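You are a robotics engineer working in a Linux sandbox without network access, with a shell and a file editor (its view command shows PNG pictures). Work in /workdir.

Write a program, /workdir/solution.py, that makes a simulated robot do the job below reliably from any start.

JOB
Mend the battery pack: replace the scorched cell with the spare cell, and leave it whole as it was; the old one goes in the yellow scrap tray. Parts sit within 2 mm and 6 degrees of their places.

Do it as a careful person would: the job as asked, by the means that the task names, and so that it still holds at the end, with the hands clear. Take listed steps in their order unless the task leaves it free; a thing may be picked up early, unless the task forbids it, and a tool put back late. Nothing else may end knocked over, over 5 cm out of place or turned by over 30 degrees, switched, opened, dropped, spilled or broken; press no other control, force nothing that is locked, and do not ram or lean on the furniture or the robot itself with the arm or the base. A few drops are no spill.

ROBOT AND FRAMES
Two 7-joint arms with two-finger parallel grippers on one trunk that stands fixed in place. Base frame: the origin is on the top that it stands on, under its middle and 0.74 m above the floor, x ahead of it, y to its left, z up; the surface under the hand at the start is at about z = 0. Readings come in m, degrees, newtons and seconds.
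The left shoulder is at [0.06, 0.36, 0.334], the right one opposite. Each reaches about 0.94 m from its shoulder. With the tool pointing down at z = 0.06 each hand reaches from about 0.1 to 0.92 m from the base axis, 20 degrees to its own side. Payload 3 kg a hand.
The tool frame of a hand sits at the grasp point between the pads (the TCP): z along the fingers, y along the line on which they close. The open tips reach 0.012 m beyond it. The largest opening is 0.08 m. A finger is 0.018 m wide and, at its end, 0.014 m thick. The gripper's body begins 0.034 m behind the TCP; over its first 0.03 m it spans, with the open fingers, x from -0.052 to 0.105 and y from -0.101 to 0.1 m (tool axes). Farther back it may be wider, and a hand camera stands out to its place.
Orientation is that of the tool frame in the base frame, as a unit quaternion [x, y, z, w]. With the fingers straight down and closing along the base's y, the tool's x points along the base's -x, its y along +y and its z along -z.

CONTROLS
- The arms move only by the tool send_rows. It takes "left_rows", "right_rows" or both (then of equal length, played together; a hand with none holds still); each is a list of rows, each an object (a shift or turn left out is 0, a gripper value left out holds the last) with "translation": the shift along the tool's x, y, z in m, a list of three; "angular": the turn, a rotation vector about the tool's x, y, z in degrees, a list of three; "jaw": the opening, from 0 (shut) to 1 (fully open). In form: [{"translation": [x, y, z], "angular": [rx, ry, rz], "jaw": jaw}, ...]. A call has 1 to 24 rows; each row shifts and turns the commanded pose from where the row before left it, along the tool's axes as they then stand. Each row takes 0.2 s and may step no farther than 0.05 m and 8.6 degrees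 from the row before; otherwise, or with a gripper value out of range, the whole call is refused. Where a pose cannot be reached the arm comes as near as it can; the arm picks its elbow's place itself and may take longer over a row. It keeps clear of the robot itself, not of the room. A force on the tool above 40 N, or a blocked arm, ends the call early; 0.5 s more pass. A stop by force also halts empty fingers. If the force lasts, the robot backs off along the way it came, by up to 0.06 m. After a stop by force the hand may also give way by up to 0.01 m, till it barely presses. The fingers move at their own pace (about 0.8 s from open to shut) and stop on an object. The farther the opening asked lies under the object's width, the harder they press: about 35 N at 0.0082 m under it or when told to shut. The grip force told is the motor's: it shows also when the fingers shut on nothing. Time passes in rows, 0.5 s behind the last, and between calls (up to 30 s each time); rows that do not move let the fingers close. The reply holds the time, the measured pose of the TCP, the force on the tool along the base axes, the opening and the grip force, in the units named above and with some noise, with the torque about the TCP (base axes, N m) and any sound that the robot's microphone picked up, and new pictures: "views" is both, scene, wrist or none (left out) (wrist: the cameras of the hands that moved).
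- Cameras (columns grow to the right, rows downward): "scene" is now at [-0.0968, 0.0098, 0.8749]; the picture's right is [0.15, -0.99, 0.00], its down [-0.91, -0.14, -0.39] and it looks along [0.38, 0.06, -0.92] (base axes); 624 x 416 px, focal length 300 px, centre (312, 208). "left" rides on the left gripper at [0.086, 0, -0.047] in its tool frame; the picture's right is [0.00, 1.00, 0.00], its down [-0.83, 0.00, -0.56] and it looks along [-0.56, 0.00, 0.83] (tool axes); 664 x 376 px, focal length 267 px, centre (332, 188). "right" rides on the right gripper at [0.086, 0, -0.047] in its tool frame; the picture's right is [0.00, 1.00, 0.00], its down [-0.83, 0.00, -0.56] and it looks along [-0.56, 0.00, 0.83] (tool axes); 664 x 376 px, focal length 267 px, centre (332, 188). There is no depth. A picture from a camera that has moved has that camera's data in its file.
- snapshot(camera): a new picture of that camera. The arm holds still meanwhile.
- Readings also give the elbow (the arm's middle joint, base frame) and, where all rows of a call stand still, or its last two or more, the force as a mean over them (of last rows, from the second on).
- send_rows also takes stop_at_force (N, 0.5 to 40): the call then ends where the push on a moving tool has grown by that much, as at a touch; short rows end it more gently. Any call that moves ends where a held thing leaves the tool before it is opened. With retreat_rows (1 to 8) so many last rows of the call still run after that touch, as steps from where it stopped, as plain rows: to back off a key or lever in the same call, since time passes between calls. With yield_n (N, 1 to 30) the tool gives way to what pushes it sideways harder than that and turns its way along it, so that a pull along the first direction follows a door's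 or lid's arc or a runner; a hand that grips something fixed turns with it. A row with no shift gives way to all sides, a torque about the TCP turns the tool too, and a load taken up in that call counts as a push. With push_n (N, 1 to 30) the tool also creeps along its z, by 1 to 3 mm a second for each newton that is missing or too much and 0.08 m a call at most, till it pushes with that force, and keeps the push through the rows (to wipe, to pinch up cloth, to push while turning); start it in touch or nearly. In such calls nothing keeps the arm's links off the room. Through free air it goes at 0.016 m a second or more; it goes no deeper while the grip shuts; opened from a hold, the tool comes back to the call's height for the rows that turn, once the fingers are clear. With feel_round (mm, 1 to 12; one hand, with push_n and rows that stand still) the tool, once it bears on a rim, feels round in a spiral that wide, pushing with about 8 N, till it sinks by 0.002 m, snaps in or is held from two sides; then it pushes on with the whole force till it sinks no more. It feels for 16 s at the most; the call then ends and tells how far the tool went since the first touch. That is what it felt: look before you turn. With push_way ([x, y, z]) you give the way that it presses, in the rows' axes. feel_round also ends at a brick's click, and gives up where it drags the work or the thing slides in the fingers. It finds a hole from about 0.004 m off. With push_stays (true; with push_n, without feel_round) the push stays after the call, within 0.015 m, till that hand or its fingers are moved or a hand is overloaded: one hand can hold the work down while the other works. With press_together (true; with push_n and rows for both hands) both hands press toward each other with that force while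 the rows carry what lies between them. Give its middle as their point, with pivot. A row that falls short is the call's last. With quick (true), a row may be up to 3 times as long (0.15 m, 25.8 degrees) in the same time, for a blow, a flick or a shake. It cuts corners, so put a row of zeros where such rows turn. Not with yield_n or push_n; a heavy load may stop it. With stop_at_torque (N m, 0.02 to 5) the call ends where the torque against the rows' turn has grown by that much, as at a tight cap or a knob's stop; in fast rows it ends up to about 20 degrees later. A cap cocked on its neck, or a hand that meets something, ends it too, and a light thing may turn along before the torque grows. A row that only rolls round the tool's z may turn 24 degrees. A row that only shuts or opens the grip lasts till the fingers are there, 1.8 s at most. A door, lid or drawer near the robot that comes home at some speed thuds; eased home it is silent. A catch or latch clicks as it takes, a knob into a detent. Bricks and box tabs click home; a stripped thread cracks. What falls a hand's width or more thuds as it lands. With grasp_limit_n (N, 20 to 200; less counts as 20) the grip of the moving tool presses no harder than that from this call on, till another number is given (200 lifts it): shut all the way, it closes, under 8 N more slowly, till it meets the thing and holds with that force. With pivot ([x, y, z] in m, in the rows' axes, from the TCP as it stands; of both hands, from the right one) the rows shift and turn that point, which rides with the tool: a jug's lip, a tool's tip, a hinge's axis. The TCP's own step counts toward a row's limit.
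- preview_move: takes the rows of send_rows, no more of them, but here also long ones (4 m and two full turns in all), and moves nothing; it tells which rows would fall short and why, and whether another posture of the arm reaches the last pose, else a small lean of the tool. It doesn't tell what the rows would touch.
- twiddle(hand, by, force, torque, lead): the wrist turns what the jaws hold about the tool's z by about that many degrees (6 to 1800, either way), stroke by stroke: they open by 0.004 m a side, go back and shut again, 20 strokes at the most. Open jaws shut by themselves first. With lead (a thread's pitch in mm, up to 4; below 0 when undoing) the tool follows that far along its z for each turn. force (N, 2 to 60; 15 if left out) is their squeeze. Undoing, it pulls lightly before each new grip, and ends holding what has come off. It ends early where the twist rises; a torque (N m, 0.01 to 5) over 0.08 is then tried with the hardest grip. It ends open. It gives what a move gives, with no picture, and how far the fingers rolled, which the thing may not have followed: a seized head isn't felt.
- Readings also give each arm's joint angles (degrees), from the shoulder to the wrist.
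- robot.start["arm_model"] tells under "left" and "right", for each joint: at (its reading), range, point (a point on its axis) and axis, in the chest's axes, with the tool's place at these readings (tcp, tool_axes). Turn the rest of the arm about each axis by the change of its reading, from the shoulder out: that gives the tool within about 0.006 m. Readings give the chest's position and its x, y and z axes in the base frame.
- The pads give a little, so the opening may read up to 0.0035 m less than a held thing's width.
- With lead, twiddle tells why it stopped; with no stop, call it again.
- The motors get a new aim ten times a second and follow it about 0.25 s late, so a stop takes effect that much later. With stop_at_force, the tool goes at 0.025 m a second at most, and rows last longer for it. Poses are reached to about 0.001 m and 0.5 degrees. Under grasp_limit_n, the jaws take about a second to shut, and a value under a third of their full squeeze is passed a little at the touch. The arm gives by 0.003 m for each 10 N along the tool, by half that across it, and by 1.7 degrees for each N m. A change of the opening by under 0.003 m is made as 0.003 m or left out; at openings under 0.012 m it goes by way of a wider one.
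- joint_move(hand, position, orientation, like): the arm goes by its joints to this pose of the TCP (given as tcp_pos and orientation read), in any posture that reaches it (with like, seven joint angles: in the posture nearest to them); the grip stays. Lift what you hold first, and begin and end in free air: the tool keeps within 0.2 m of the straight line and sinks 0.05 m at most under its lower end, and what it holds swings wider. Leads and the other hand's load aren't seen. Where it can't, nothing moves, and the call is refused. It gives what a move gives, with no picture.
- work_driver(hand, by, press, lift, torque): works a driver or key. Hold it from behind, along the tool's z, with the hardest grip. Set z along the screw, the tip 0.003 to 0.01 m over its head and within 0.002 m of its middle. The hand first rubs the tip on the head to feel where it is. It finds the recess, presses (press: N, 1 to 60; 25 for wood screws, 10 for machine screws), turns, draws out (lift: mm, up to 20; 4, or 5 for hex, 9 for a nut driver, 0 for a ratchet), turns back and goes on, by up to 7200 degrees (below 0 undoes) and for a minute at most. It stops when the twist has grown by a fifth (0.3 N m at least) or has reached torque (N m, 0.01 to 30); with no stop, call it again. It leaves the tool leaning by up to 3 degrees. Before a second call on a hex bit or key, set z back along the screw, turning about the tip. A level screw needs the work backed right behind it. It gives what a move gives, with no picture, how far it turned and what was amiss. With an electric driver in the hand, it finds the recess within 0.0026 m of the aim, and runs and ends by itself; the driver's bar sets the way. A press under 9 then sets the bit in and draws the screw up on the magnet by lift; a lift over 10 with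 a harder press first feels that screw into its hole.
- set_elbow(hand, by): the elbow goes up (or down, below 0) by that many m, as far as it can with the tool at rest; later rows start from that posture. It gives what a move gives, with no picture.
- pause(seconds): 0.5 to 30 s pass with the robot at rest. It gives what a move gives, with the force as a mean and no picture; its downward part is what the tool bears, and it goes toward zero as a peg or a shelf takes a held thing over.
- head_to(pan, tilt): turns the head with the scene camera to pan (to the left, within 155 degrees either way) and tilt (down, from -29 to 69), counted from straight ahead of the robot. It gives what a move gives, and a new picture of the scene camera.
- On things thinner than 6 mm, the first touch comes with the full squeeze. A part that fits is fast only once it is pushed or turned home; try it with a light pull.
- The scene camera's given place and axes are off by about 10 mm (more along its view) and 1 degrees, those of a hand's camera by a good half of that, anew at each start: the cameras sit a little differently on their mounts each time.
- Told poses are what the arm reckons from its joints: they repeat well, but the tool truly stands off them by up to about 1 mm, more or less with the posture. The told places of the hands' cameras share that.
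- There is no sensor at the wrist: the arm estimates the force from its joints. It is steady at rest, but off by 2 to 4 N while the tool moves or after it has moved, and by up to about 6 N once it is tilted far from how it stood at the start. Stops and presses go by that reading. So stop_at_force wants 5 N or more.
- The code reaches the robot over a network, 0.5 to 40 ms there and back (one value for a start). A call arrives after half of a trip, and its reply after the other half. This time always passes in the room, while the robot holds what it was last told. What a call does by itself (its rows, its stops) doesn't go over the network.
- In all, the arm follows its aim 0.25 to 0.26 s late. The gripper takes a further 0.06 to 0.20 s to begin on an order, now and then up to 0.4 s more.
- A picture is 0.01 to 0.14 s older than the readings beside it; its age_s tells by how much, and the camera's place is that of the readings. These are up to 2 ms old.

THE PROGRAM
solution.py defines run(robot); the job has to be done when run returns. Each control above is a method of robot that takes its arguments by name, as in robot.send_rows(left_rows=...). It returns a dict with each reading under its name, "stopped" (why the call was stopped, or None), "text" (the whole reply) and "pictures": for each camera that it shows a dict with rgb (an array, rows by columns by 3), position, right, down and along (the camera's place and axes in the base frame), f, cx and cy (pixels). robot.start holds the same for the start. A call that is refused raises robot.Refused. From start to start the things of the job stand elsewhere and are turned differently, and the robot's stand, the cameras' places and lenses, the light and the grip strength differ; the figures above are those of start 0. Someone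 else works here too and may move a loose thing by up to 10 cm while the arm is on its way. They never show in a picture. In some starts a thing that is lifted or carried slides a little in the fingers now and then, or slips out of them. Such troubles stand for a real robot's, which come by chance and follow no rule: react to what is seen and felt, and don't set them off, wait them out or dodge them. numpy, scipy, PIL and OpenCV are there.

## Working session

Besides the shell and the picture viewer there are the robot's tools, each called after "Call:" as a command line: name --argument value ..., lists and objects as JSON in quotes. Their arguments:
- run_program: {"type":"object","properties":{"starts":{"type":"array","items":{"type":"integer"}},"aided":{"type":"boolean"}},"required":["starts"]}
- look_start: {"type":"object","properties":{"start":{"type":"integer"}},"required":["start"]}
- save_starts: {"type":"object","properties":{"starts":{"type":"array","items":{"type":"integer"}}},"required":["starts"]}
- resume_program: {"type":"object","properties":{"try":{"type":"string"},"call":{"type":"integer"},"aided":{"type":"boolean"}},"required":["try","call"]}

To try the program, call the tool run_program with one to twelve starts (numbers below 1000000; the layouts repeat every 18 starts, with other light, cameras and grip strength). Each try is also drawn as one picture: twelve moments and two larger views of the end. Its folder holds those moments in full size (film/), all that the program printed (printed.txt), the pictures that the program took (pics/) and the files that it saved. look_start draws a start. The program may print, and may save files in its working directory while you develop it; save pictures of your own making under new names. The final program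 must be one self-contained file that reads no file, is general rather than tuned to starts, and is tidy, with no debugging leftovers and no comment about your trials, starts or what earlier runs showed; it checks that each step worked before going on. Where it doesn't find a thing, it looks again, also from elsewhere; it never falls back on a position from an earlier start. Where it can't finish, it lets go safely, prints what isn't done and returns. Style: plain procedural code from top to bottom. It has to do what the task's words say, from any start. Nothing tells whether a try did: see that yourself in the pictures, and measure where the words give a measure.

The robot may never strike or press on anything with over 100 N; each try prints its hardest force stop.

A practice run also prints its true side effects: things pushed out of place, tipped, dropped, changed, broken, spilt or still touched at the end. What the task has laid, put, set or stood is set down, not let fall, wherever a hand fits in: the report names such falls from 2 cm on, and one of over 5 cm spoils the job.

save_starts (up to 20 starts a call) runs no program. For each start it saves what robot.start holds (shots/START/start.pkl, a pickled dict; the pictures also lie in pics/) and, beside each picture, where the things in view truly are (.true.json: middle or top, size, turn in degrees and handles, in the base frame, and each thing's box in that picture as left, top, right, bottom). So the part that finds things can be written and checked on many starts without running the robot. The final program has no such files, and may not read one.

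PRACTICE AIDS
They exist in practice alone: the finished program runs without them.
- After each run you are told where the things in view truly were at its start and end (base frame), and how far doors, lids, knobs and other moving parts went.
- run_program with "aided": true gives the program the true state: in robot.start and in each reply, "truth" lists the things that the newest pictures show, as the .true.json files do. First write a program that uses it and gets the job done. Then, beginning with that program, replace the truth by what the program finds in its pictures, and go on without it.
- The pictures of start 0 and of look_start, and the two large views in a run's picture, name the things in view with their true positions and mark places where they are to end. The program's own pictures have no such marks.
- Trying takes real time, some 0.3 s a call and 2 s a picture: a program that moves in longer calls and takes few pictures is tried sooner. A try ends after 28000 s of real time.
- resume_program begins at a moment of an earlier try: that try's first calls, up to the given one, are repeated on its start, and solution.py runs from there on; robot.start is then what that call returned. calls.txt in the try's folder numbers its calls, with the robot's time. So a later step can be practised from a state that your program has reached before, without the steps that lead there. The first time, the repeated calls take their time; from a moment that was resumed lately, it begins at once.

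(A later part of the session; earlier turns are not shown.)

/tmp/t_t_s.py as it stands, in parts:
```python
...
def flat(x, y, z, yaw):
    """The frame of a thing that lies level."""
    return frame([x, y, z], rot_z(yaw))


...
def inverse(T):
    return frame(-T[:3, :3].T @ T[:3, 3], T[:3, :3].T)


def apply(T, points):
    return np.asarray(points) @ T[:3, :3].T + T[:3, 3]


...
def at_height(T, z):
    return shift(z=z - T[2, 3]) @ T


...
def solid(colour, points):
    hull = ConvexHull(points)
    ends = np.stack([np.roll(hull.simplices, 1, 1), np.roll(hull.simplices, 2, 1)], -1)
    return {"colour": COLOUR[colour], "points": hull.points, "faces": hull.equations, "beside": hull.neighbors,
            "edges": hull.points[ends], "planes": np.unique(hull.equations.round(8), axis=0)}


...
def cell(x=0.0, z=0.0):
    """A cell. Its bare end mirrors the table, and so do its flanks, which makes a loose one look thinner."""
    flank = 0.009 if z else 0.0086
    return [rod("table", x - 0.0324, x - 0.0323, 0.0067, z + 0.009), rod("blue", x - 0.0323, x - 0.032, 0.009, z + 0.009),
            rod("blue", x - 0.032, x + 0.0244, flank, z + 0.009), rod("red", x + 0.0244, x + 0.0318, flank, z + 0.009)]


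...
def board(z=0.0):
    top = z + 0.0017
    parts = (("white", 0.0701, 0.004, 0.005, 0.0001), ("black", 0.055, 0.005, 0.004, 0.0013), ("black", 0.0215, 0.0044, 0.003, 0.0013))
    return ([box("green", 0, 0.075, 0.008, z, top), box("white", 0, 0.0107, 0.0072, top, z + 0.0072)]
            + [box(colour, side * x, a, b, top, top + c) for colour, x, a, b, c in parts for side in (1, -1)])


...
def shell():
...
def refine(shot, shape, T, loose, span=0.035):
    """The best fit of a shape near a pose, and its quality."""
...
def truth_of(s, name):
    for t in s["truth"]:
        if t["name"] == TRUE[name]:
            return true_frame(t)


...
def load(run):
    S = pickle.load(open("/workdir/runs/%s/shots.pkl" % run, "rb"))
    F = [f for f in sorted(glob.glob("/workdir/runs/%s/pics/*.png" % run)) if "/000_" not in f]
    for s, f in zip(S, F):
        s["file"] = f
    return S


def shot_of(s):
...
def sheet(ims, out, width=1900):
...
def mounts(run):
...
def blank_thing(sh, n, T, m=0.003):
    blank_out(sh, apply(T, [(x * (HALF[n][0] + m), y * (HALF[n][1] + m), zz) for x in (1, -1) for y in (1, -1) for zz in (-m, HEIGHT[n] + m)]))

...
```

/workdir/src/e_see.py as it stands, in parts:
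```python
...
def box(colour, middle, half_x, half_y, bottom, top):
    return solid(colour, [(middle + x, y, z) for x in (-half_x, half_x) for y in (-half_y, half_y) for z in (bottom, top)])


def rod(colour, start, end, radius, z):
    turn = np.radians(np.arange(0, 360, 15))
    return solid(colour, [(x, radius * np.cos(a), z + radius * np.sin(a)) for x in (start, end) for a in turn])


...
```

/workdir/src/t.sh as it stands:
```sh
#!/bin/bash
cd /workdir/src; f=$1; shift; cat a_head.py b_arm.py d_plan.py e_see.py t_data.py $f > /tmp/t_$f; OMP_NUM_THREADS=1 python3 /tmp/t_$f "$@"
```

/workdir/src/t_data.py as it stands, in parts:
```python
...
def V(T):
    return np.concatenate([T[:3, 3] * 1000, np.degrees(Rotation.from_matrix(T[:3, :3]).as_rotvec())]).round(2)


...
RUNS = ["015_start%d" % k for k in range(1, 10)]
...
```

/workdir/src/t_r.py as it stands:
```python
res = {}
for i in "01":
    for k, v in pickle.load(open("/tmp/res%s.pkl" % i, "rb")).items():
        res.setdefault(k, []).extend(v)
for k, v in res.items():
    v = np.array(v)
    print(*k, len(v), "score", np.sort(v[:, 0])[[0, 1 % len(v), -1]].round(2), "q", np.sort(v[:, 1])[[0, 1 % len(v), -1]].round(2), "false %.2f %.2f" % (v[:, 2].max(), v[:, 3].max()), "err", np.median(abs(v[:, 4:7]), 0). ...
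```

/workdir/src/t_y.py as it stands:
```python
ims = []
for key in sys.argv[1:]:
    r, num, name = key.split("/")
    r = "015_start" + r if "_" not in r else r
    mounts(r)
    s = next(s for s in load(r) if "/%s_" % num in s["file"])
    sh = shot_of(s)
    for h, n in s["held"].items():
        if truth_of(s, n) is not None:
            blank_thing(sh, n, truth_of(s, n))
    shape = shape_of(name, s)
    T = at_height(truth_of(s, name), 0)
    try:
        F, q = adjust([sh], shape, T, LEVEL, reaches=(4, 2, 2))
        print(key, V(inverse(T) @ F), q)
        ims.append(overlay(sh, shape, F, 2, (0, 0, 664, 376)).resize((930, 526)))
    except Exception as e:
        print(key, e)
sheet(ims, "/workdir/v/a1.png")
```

View /workdir/v/a1.png

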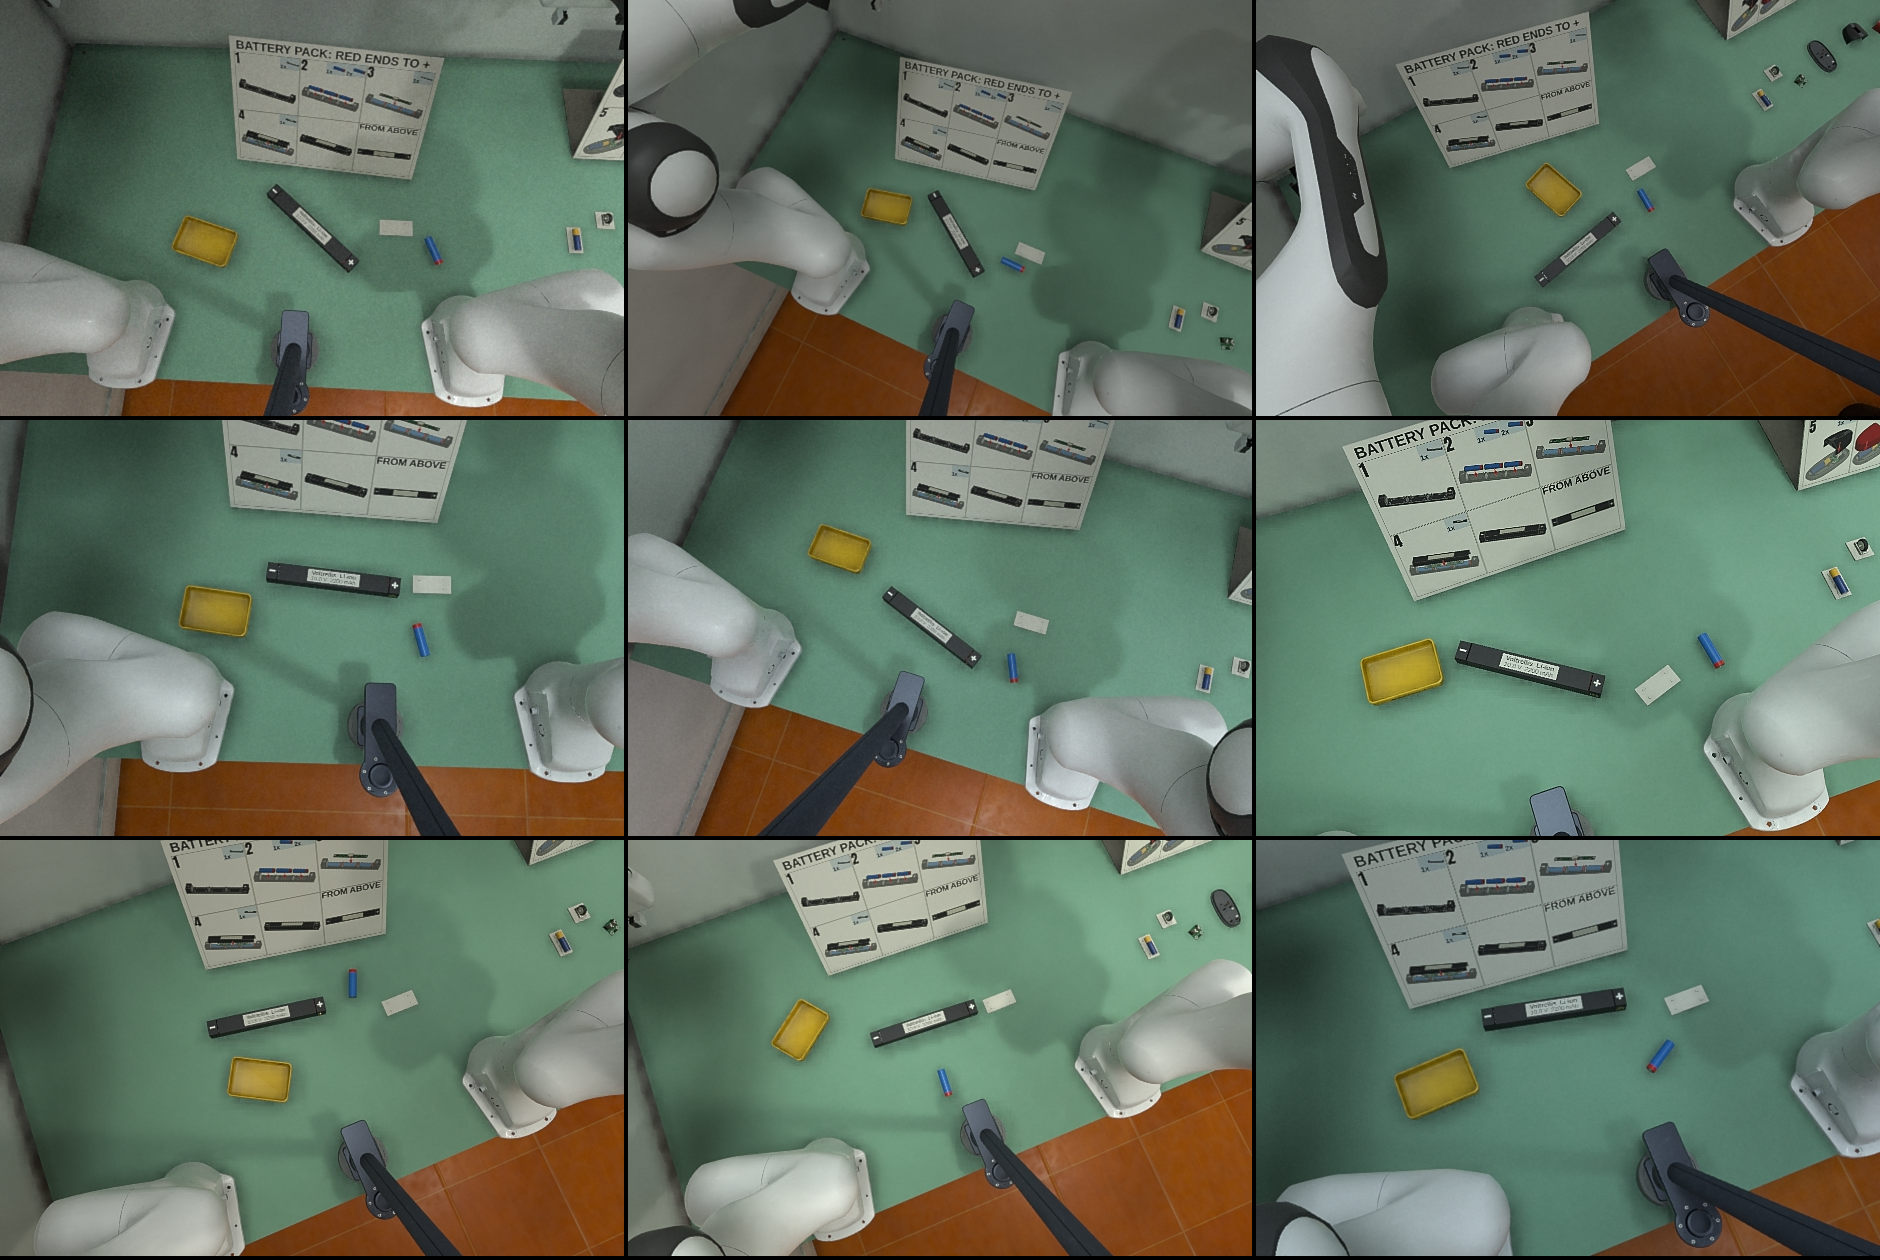

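```bash
cd /workdir/src; cat > t_s.py <<'EOF'
ims=[]
for k in range(18):
    T=json.load(open("/workdir/shots/%d/pics/000_scene.true.json"%k))
    T=T if isinstance(T,list) else T.get("things",T)
    st=pickle.load(open("/workdir/shots/%d/start.pkl"%k,"rb"))
    o=[]
    for t in T:
        if "centre" in t and t["name"] not in ("pack cover",):
            o.append("%s %.2f %.2f %d"%(t["name"][-5:],*t["centre"][:2],t["yaw"]))
    c=st["pictures"]["scene"]
    print(k,st.get("head pan, tilt"), np.round(c["position"],2), round(c["f"]), np.round(st["left_tcp_pos"],2), np.round(st["right_tcp_pos"],2), "|".join(o))
    if k>9 or k==0: ims.append(Image.fromarray(c["rgb"][...,:3]))
sheet(ims,"/workdir/v/a1.png")
print(st.keys())
EOF
./t.sh t_s.py
```

```text
0 [8.8, 67.1] [-0.1   0.01  0.87] 300 [0.61 0.26 0.29] [ 0.58 -0.3   0.26] shell 0.28 0.01 -53| cell 0.21 -0.27 174|aflet 0.53 0.06 -91| rest 0.28 -0.17 -90| tray 0.28 0.25 -52
1 None [ 0.   -0.05  1.  ] 450 [0.62 0.16 0.26] [ 0.56 -0.36  0.32] shell 0.27 -0.02 -131| cell 0.23 -0.30 -157|aflet 0.51 -0.05 -95| rest 0.28 -0.21 -90
2 None [-0.    0.04  0.97] 372 [0.46 0.49 0.34] [0.55 0.01 0.3 ] shell 0.25 0.09 -128| cell 0.23 -0.08 -92|aflet 0.52 0.16 -80| rest 0.28 -0.12 -90| tray 0.24 0.30 -78
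3 None [0.13 0.23 0.97] 381 [0.41 0.4  0.26] [ 0.52 -0.03  0.29] shell 0.18 0.14 -82| cell 0.20 -0.08 177|aflet 0.59 0.10 -104| tray 0.35 0.12 -163| rest 0.28 -0.12 -90
4 None [0.01 0.11 0.98] 506 [0.36 0.41 0.27] [ 0.54 -0.02  0.27] shell 0.28 0.08 -96| cell 0.17 -0.09 15|aflet 0.51 0.08 -93| tray 0.21 0.31 -97| rest 0.28 -0.12 -90
5 None [-0.03 -0.09  1.03] 462 [0.52 0.22 0.29] [ 0.66 -0.2   0.31] shell 0.20 0.00 -111| cell 0.16 -0.20 -158|aflet 0.59 -0.04 -78| tray 0.31 0.26 -92
6 None [ 0.   -0.    0.96] 572 [0.55 0.15 0.31] [ 0.48 -0.3   0.29] shell 0.28 -0.03 -123| cell 0.22 -0.35 -172|aflet 0.58 -0.07 -87| tray 0.35 0.18 -90| rest 0.19 -0.24 -72
7 None [0.09 0.08 1.  ] 470 [0.54 0.31 0.34] [ 0.52 -0.11  0.34] shell 0.36 0.07 -100| cell 0.36 -0.13 -23|aflet 0.57 -0.06 -100| rest 0.28 -0.21 -90
8 None [0.05 0.08 1.05] 444 [0.48 0.47 0.27] [ 0.69 -0.07  0.26] shell 0.29 0.03 -93| cell 0.14 0.03 176|aflet 0.58 -0.01 -92| tray 0.39 0.30 -52
9 None [0.   0.18 0.99] 572 [0.5  0.45 0.31] [ 0.52 -0.04  0.29] shell 0.34 0.07 -102| cell 0.20 -0.07 122|aflet 0.52 0.10 -94| rest 0.28 -0.17 -90| tray 0.29 0.31 -87
10 None [-0.05 -0.01  1.  ] 368 [0.56 0.39 0.3 ] [ 0.53 -0.12  0.35] shell 0.14 0.03 -108| cell 0.30 0.09 -134|aflet 0.52 0.10 -90| tray 0.31 -0.06 -77| rest 0.28 -0.21 -90
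11 None [-0.12 -0.26  0.77] 505 [0.46 0.39 0.32] [ 0.53 -0.01  0.27] shell 0.17 0.09 -115| cell 0.29 -0.03 119|aflet 0.60 0.14 -85| rest 0.28 -0.12 -90| tray 0.32 0.20 -95
12 None [-0.01  0.15  1.01] 494 [0.49 0.46 0.25] [ 0.55 -0.09  0.33] shell 0.28 0.08 -113| cell 0.21 -0.21 -153|aflet 0.52 0.22 -94| tray 0.31 0.34 -73| rest 0.28 -0.12 -90
13 None [0.09 0.08 1.03] 463 [0.51 0.44 0.27] [ 0.61 -0.11  0.25] shell 0.20 0.10 -102| cell 0.18 -0.10 155|aflet 0.62 0.07 -92| tray 0.38 0.09 146| rest 0.28 -0.12 -90
14 None [0.   0.04 0.95] 364 [0.42 0.52 0.35] [0.56 0.07 0.35] shell 0.18 0.09 -94| cell 0.31 0.16 164|aflet 0.52 0.14 -74| tray 0.23 0.35 -85
15 None [0.03 0.24 0.95] 398 [0.51 0.25 0.32] [ 0.51 -0.16  0.34] shell 0.34 -0.03 -101| cell 0.23 -0.01 113|aflet 0.51 -0.01 -90| rest 0.23 -0.12 -90
16 [6.7, 68.1] [-0.1   0.01  0.87] 235 [0.61 0.33 0.27] [ 0.56 -0.23  0.35] shell 0.29 -0.02 -109| cell 0.16 -0.13 -138|aflet 0.52 0.08 -94
17 None [-0.04  0.04  0.97] 511 [0.52 0.27 0.33] [ 0.51 -0.13  0.26] shell 0.31 0.04 -155| cell 0.20 -0.19 -163|aflet 0.58 0.15 -82| rest 0.28 -0.12 -90| tray 0.34 0.25 -69
dict_keys(['stopped', 'text', 'time_s', 'left_tcp_pos', 'left_orientation', 'left_force', 'left_ft_torque', 'left_width', 'left_grasp_force', 'left_joint angles', 'left_elbow', 'right_tcp_pos', 'right_orientation', 'right_force', 'right_ft_torque', 'right_width', 'right_grasp_force', 'right_joint angles', 'right_elbow', 'chest position', 'chest axes', 'pictures', 'arm_model'])
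```

View /workdir/v/a1.png

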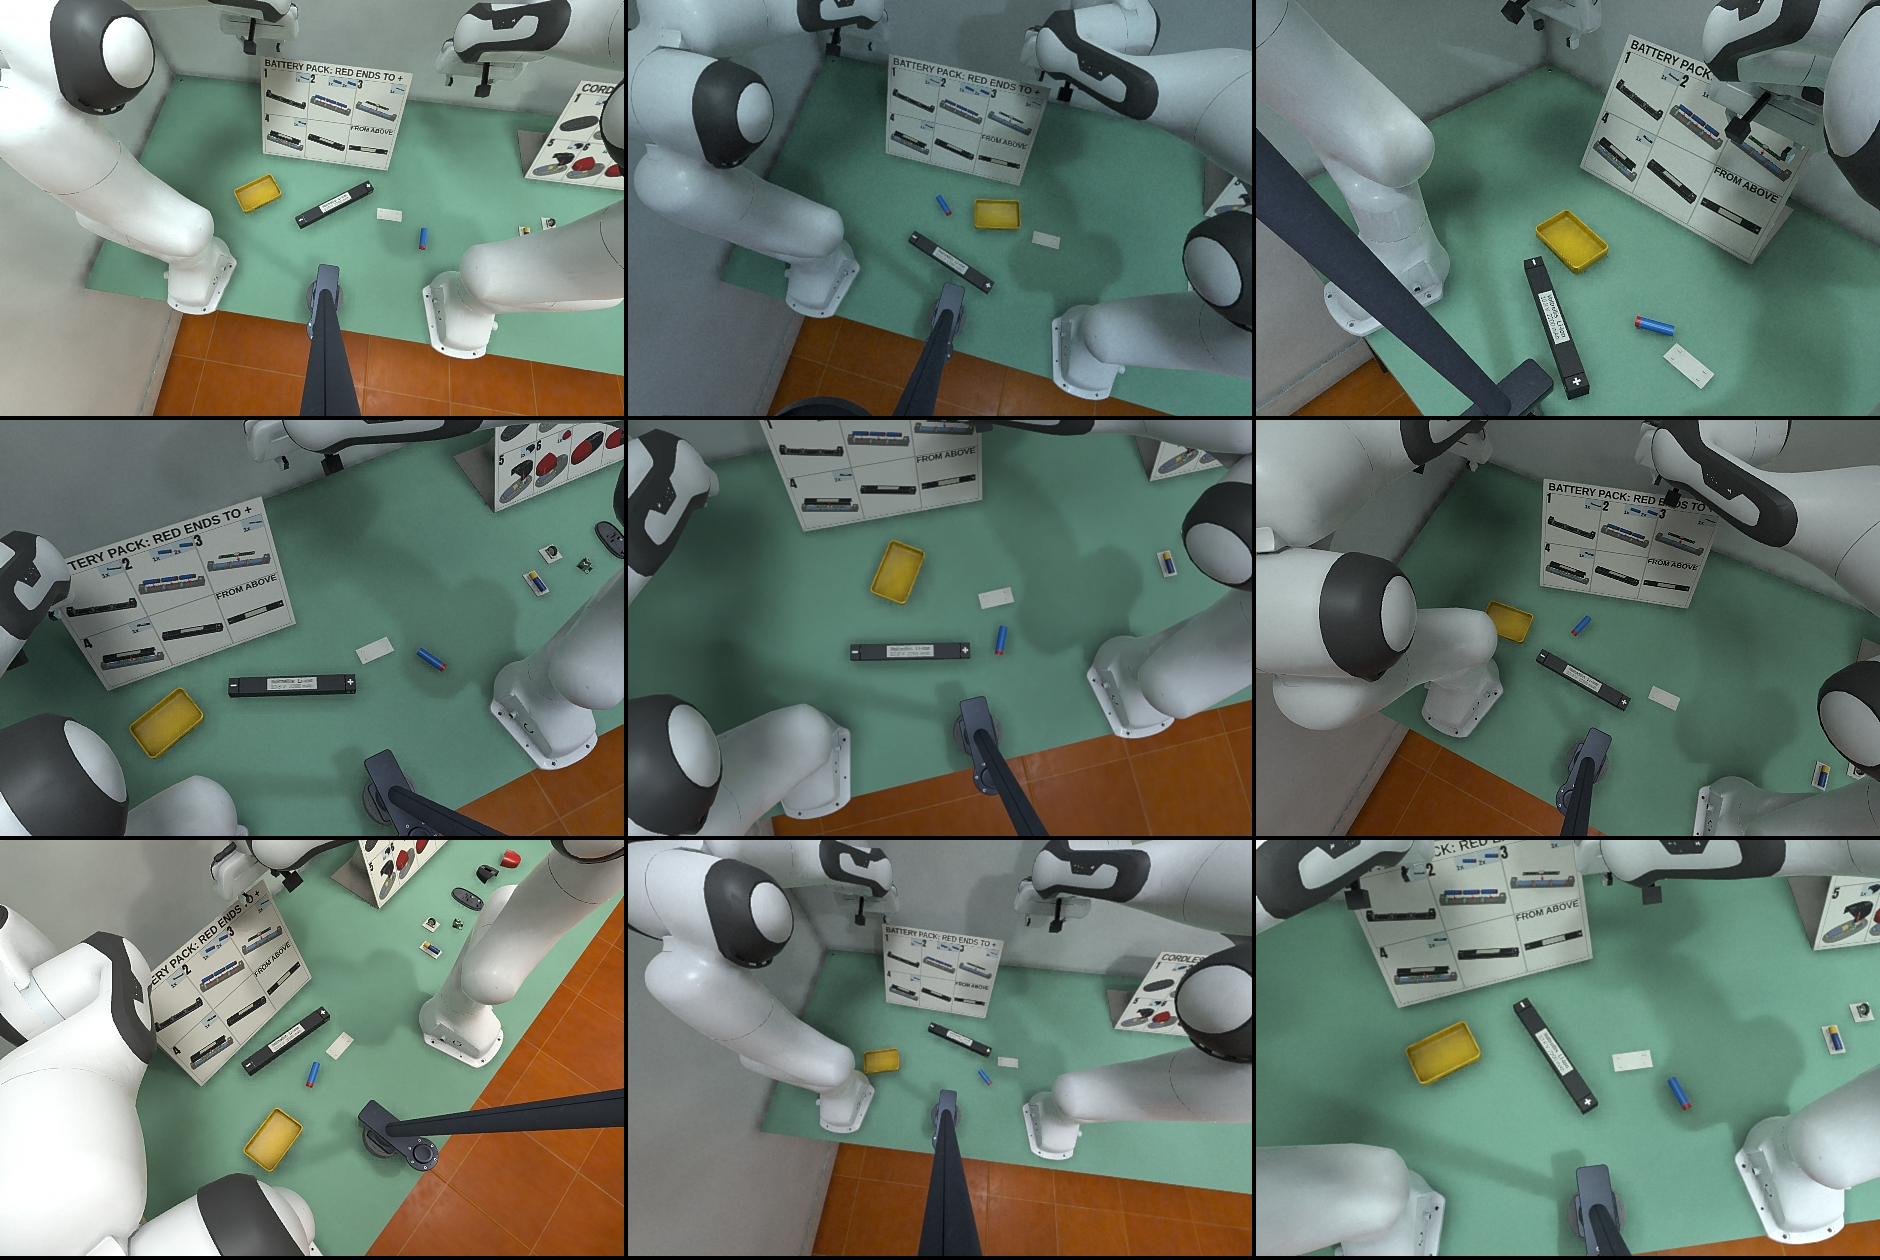

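```bash
cd /workdir/src; (./t.sh t_x.py 0 & sleep 1; cp t_x.py t_x1.py; ./t.sh t_x1.py 1; wait); ./t.sh t_r.py
```

```text
015_start2/pics/091_right.png above scorched pack 0.49 0.55 [3.27 0.74 0.32]
015_start2/pics/107_right.png carry scorched tray 0.17 0.10 [58.99 24.88 43.25]
015_start4/pics/106_right.png carry scorched tray 0.49 0.56 [-1.6   3.27  0.08]
015_start6/pics/093_right.png carry scorched tray 0.45 0.69 [-3.48  1.56 -0.6 ]
015_start6/pics/095_right.png carry scorched tray 0.44 0.66 [-3.35  1.56 -0.54]
015_start8/pics/098_right.png carry scorched tray 0.49 0.66 [ 4.17 -0.99  0.22]
015_start8/pics/177_right.png check cover pack 0.44 0.10 [ 79.59 166.94   0.53]
015_start1/pics/105_right.png carry scorched tray 0.50 0.52 [ 8.09  0.53 -0.83]
015_start1/pics/107_right.png carry scorched tray 0.49 0.63 [ 8.66  0.28 -0.32]
015_start3/pics/057_left.png pull pack 0.39 0.87 [5.91 6.39 0.41]
015_start5/pics/101_right.png above pack pack 0.47 0.57 [ 3.51 -1.25 -0.11]
015_start5/pics/112_right.png carry scorched tray 0.45 0.68 [ 6.13 -1.41 -0.23]
015_start7/pics/096_right.png above scorched pack 0.45 0.44 [ 3.05 -0.63 -0.32]
015_start7/pics/107_right.png carry scorched tray 0.44 0.71 [-2.85 -1.23 -0.45]
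015_start7/pics/109_right.png carry scorched tray 0.44 0.62 [-3.28 -1.25 -0.47]
015_start7/pics/170_right.png carry cover pack 0.11 0.11 [-6.29 45.01 28.46]
015_start9/pics/119_right.png carry scorched tray 0.47 0.55 [ 3.63  0.77 -0.29]
015_start9/pics/121_right.png carry scorched tray 0.46 0.57 [ 3.76  0.65 -0.25]
015_start9/pics/152_left.png carry spare pack 0.30 0.29 [2.4  3.99 0.6 ]
015_start9/pics/253_scene.png survey pack 0.41 0.29 [31.31 68.96 -2.42]
survey pack 22 score [0.41 0.46 0.67] q [0.29 0.78 1.  ] false 0.36 0.15 err [ 3.5 13.8  0.5] 0.18
survey spare 16 score [0.64 0.64 0.77] q [0.86 0.86 0.99] false 0.28 0.51 err [9.3 7.2 1.1] 0.04
above pack pack 21 score [0.42 0.44 0.71] q [0.57 0.58 0.99] false 0.45 0.18 err [0.9 0.6 0.2] 0.33
pull pack 9 score [0.39 0.43 0.49] q [0.84 0.84 0.89] false 0.40 0.09 err [0.3 1.2 0.2] 0.24
above board pack 9 score [0.24 0.26 0.41] q [0.81 0.84 0.9 ] false 0.11 0.19 err [0.6 0.7 0.1] 0.72
carry board pack 10 score [0.21 0.24 0.37] q [0.49 0.49 0.71] false 0.13 0.10 err [0.7 0.7 0.2] 0.58
above scorched pack 8 score [0.44 0.45 0.58] q [0.44 0.55 0.75] false 0.13 0.08 err [0.9 0.8 0.1] 0.48
carry scorched tray 15 score [0.17 0.44 0.5 ] q [0.1  0.52 0.73] false 0.21 0.08 err [3.5 1.2 0.3] 0.07
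above spare spare 8 score [0.55 0.55 0.73] q [0.7  0.72 0.99] false 0.29 0.10 err [0.2 0.4 0.3] 0.07
carry spare pack 6 score [0.27 0.29 0.35] q [0.29 0.42 0.55] false 0.14 0.45 err [0.6 0.4 0.1] 0.48
check spare pack 6 score [0.45 0.49 0.6 ] q [0.7  0.76 0.8 ] false 0.13 0.14 err [0.5 0.4 0.2] 0.64
above board board 6 score [0.37 0.46 0.63] q [0.8  0.82 0.96] false 0.21 0.27 err [0.8 0.7 0.1] 0.1
check board pack 6 score [0.39 0.41 0.53] q [0.83 0.87 0.9 ] false 0.11 0.20 err [0.5 0.7 0.2] 0.84
above cover cover 7 score [0.47 0.52 0.6 ] q [0.82 0.83 0.98] false 0.33 0.23 err [0.7 0.8 0.2] 0.09
carry cover pack 8 score [0.11 0.12 0.33] q [0.11 0.49 0.72] false 0.09 0.35 err [0.5 1.5 0.1] 0.85
check cover pack 6 score [0.44 0.51 0.56] q [0.1  0.84 0.96] false 0.44 0.96 err [0.3 0.9 0.2] 0.26
survey cover 7 score [0.59 0.61 0.66] q [0.9  0.95 1.  ] false 0.35 0.13 err [ 4.  14.5  0.6] 0.08
survey board 7 score [0.28 0.28 0.59] q [0.67 0.72 0.79] false 0.19 0.00 err [ 1.6 16.1  0.6] 0.06
above scorched scorched 1 score [0.33 0.33 0.33] q [0.65 0.65 0.65] false 0.25 0.00 err [0.8 1.6 0.1] 0.03
```

```bash
cd /workdir/src; ./t.sh t_y.py 2/091/pack 5/101/pack 7/096/pack 9/152/pack 7/170/pack 1/105/tray
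```

```text
2/091/pack [0.42 0.74 0.   0.   0.   0.28] 0.6220427495601244
5/101/pack [ 0.85 -1.19  0.    0.    0.   -0.16] 0.6235258528619112
7/096/pack [ 0.54 -0.63  0.    0.    0.   -0.29] 0.6339559237908494
9/152/pack [-1.31  1.35  0.    0.    0.    0.57] 0.5
7/170/pack [ 0.86 -1.39  0.    0.    0.   -0.41] 0.5695730767303441
1/105/tray [-0.62  1.    0.    0.    0.    0.55] 0.46177407259139946
```

View /workdir/v/a1.png

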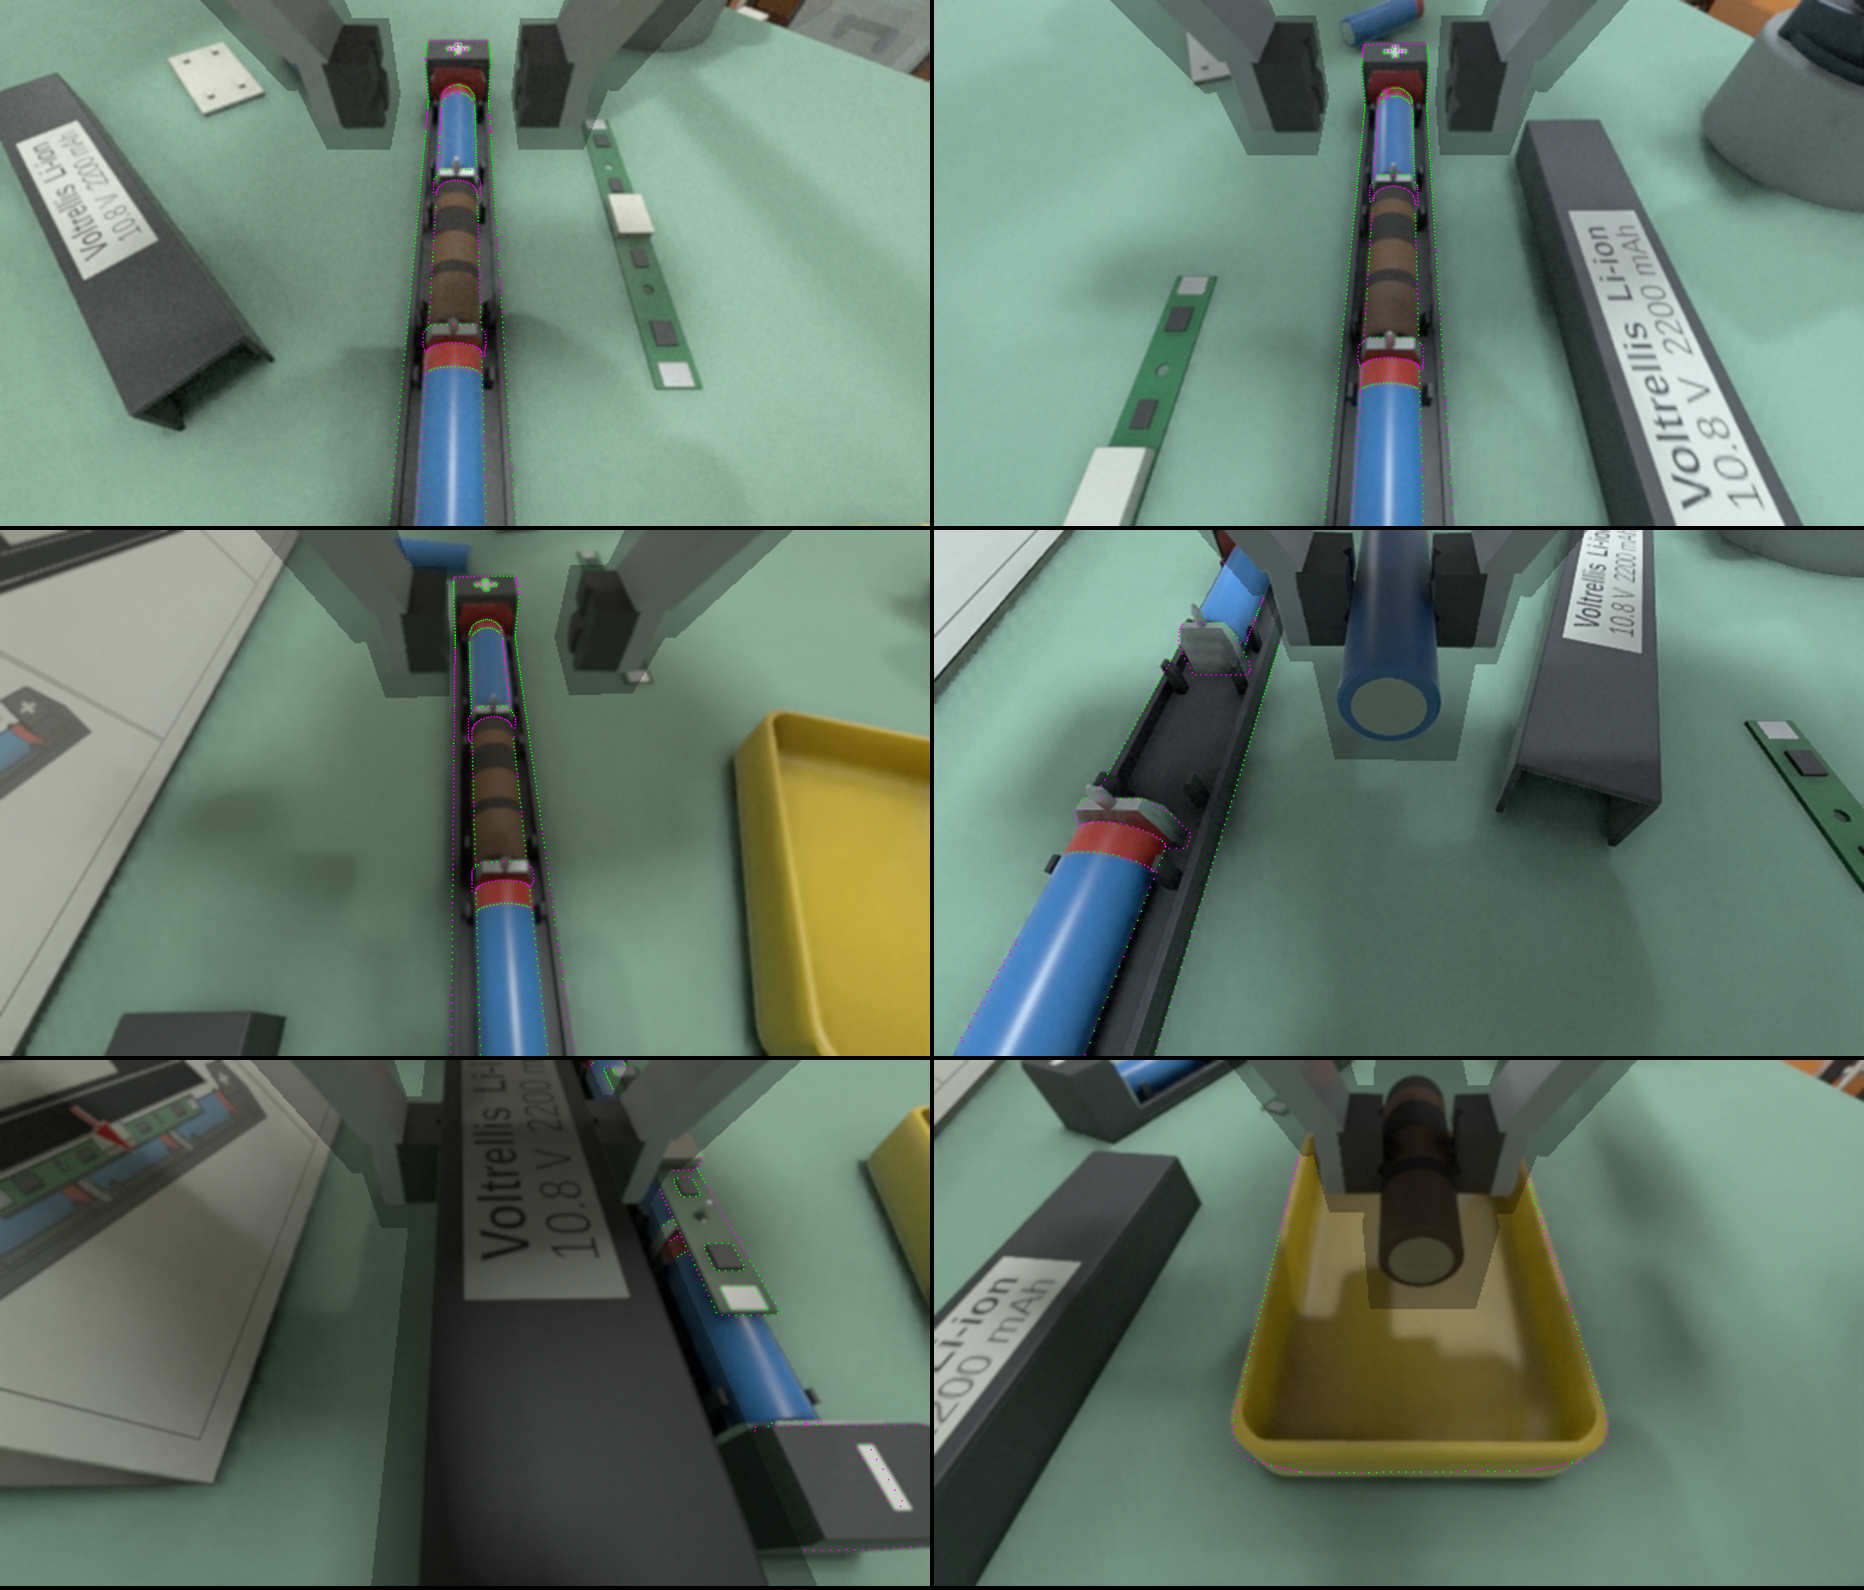

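```bash
cd /workdir/src; cat > t_w.py <<'EOF'
def div2():
    return [p for side in (1,-1) for p in (solid("black", [(side * 0.036 + x, j * y, z) for x in (-0.002, 0.002) for j in (1, -1)
                            for y, z in ((0.0103, 0.003), (0.0103, 0.015), (0.007, 0.021))]), box("white", side*0.036, 0.002, 0.007, 0.021, 0.0212))]
def variants(s):
    out=[]
    for dv, sc in ((dividers, "brown"), (dividers, "black"), (div2, "black")):
        sh = shell() + dv() + cell(-0.072, 0.003) + cell(0.072, 0.003)
        if "spare" in s["inside"] or s["tag"] == "check spare":
            sh += cell(0, 0.003)
        elif s["tag"] in ("above board", "above pack", "bays", "above scorched", "carry cover", "carry board"):
            sh += [rod(sc, -0.032, 0.032, 0.009, 0.012)]
        if "board" in s["inside"] or s["tag"] == "check board":
            sh += board(0.021)
        out.append(sh)
    return out
rng=np.random.default_rng(1)
res={}
for r in RUNS:
    mounts(r)
    offs=None
    for s in load(r):
        T=truth_of(s,"pack")
        if T is None or s["camera"]=="scene" or "cover" in s["inside"] or s["tag"]=="check cover": continue
        c=[round(1000*apply(inverse(T),t["centre"])[0]) for t in s["truth"] if t["name"] in("lithium cell","scorched cell")]
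        if len(c)==3 and offs is None: offs=c; print(r,sorted(c))
        side=abs(apply(inverse(T), s["tool"][s["camera"]][:3, 3])[1])
        if s["tag"] in ("above scorched","above pack","check spare") and side<0.01: key="above"
        elif s["tag"] in("carry spare","carry board") and 0.06<side<0.07: key="side "+s["tag"]
        elif s["tag"] in("carry spare","carry board") and side<0.01: key="over "+s["tag"]
        else: continue
        sh=shot_of(s)
        for h, n in s["held"].items():
            if truth_of(s, n) is not None:
                blank_thing(sh, n, truth_of(s, n))
        T=at_height(T,0)
        row=[]
        near=T@flat(*rng.uniform(-0.006,0.006,2)*[1,0.3],0,0)
        for shape in variants(s):
            F,q=refine(sh,shape,near,(0.005, 0.005, 0.001, 0.003, 0.003, 0.04))
            row+=[*V(inverse(T)@F)[[0,1]],q]
        res.setdefault(key,[]).append(row)
for k,v in res.items():
    print(k); print(np.round(v,2))
EOF
./t.sh t_w.py
```

```text
015_start1 [-72, 0, 72]
015_start2 [-73, 0, 72]
015_start3 [-72, 0, 72]
015_start4 [-72, 0, 71]
015_start5 [-72, 0, 72]
015_start6 [-72, 0, 72]
015_start7 [-72, 0, 72]
015_start8 [-72, 0, 72]
015_start9 [-72, 0, 72]
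side carry board
[[ 0.2   1.28  0.6   0.21  1.25  0.62  0.22  1.24  0.74]
 [ 0.12  0.13  0.49  0.12  0.13  0.49  0.11  0.11  0.55]
 [-1.96  0.33  0.58 -1.38  0.68  0.58 -0.8   0.84  0.57]
 [-0.7   0.64  0.72 -0.7   0.64  0.72 -0.69  0.62  0.82]
 [ 0.31  1.42  0.61  0.35  1.47  0.62  0.37  1.48  0.74]
 [ 0.72  0.4   0.59  0.72  0.4   0.59  0.73  0.42  0.66]
 [ 0.81 -1.05  0.47  0.81 -1.05  0.47  0.74 -0.98  0.52]
 [ 0.86 -0.53  0.63  0.89 -0.54  0.63  0.9  -0.57  0.78]
 [ 1.08 -0.79  0.57  1.08 -0.79  0.57  1.09 -0.79  0.66]
 [-0.7   0.75  0.48 -0.7   0.75  0.48 -0.72  0.75  0.6 ]]
above
[[-0.34  0.62  0.72 -0.4   0.66  0.73 -0.36  0.67  0.89]
 [-0.31  0.64  0.72 -0.34  0.68  0.73 -0.35  0.68  0.89]
 [ 2.61  0.36  0.54  2.61  0.36  0.54 -0.35  0.38  0.88]
 [ 0.03  0.69  0.74  0.06  0.68  0.75  0.04  0.69  0.9 ]
 [ 0.05  0.69  0.74  0.08  0.68  0.75  0.07  0.69  0.9 ]
 [-1.62  0.34  0.77 -1.57  0.31  0.77 -1.58  0.33  0.92]
 [-1.51  0.89  0.75 -1.51  0.87  0.75 -0.65  0.87  0.84]
 [-0.87  0.45  0.76 -0.87  0.45  0.76 -1.01  0.5   0.89]
 [ 3.52 -1.25  0.56  3.47 -1.28  0.56  0.54 -1.28  0.83]
 [ 0.   -0.99  0.67 -0.02 -1.02  0.68 -0.   -1.01  0.82]
 [-0.16  1.4   0.76 -0.17  1.36  0.76 -0.18  1.38  0.92]
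 [ 2.94  1.3   0.53  2.95  1.27  0.54 -0.15  1.3   0.92]
 [-0.07  0.39  0.76 -0.07  0.39  0.76 -0.03  0.4   0.88]
 [ 2.29  0.36  0.57  2.45  0.32  0.58 -0.82  0.29  0.9 ]
 [ 3.03 -0.62  0.44  3.18 -0.69  0.44  0.06 -0.58  0.81]
 [ 2.99 -0.49  0.48  2.99 -0.49  0.48  0.05 -0.43  0.83]
 [ 3.38 -0.79  0.54  3.47 -0.84  0.56  8.56  0.3   0.4 ]
 [ 0.32 -0.8   0.76  0.38 -0.84  0.77  0.42 -0.85  0.93]
 [ 0.55 -0.97  0.8   0.55 -0.97  0.8   0.54 -0.99  0.95]
 [ 1.95  0.57  0.53  1.86  0.59  0.54  8.   -0.31  0.46]
 [-1.4   0.76  0.73 -1.36  0.79  0.75 -1.38  0.8   0.9 ]
 [-0.94  0.91  0.76 -0.94  0.91  0.76 -0.91  0.91  0.88]]
side carry spare
[[ 0.28  0.2   0.45  0.28  0.2   0.45  0.23  0.18  0.59]
 [-0.65  0.23  0.52 -0.65  0.23  0.52 -0.64  0.23  0.67]
 [ 0.57  0.44  0.54  0.57  0.44  0.54  0.57  0.42  0.68]
 [ 0.59 -0.97  0.45  0.59 -0.97  0.45  0.58 -1.2   0.57]
 [ 1.9  -0.31  0.48  1.9  -0.31  0.48  1.13 -0.54  0.61]
 [-1.52  1.21  0.54 -1.52  1.21  0.54 -1.54  1.19  0.7 ]]
over carry spare
[[ 2.7  -0.65  0.44  2.7  -0.65  0.44  2.99 -0.7   0.58]
 [ 1.69  1.31  0.51  1.69  1.31  0.51  1.99  1.32  0.56]
 [ 2.6   1.72  0.45  2.6   1.72  0.45  0.25  0.44  0.63]
 [ 2.46 -0.62  0.41  2.46 -0.62  0.41 -0.24 -0.81  0.8 ]
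 [ 3.45  0.6   0.34  3.45  0.6   0.34  4.29  0.56  0.43]
 [ 1.52  0.08  0.32  1.52  0.08  0.32  1.52  0.03  0.34]]
over carry board
[[ 20.55   1.02   0.17  20.55   1.02   0.17  20.55   1.02   0.17]
 [  8.99   1.72   0.1    8.99   1.72   0.1  -34.08   1.49   0.15]
 [ 24.82  -0.4    0.17  24.82  -0.4    0.17  24.82  -0.4    0.17]
 [  3.04  -0.63   0.     3.04  -0.63   0.     3.04  -0.63   0.  ]
 [  3.98  -0.91   0.     3.98  -0.91   0.     3.98  -0.91   0.  ]
 [ 26.     0.81   0.1   26.     0.81   0.1   26.     0.81   0.1 ]]
```

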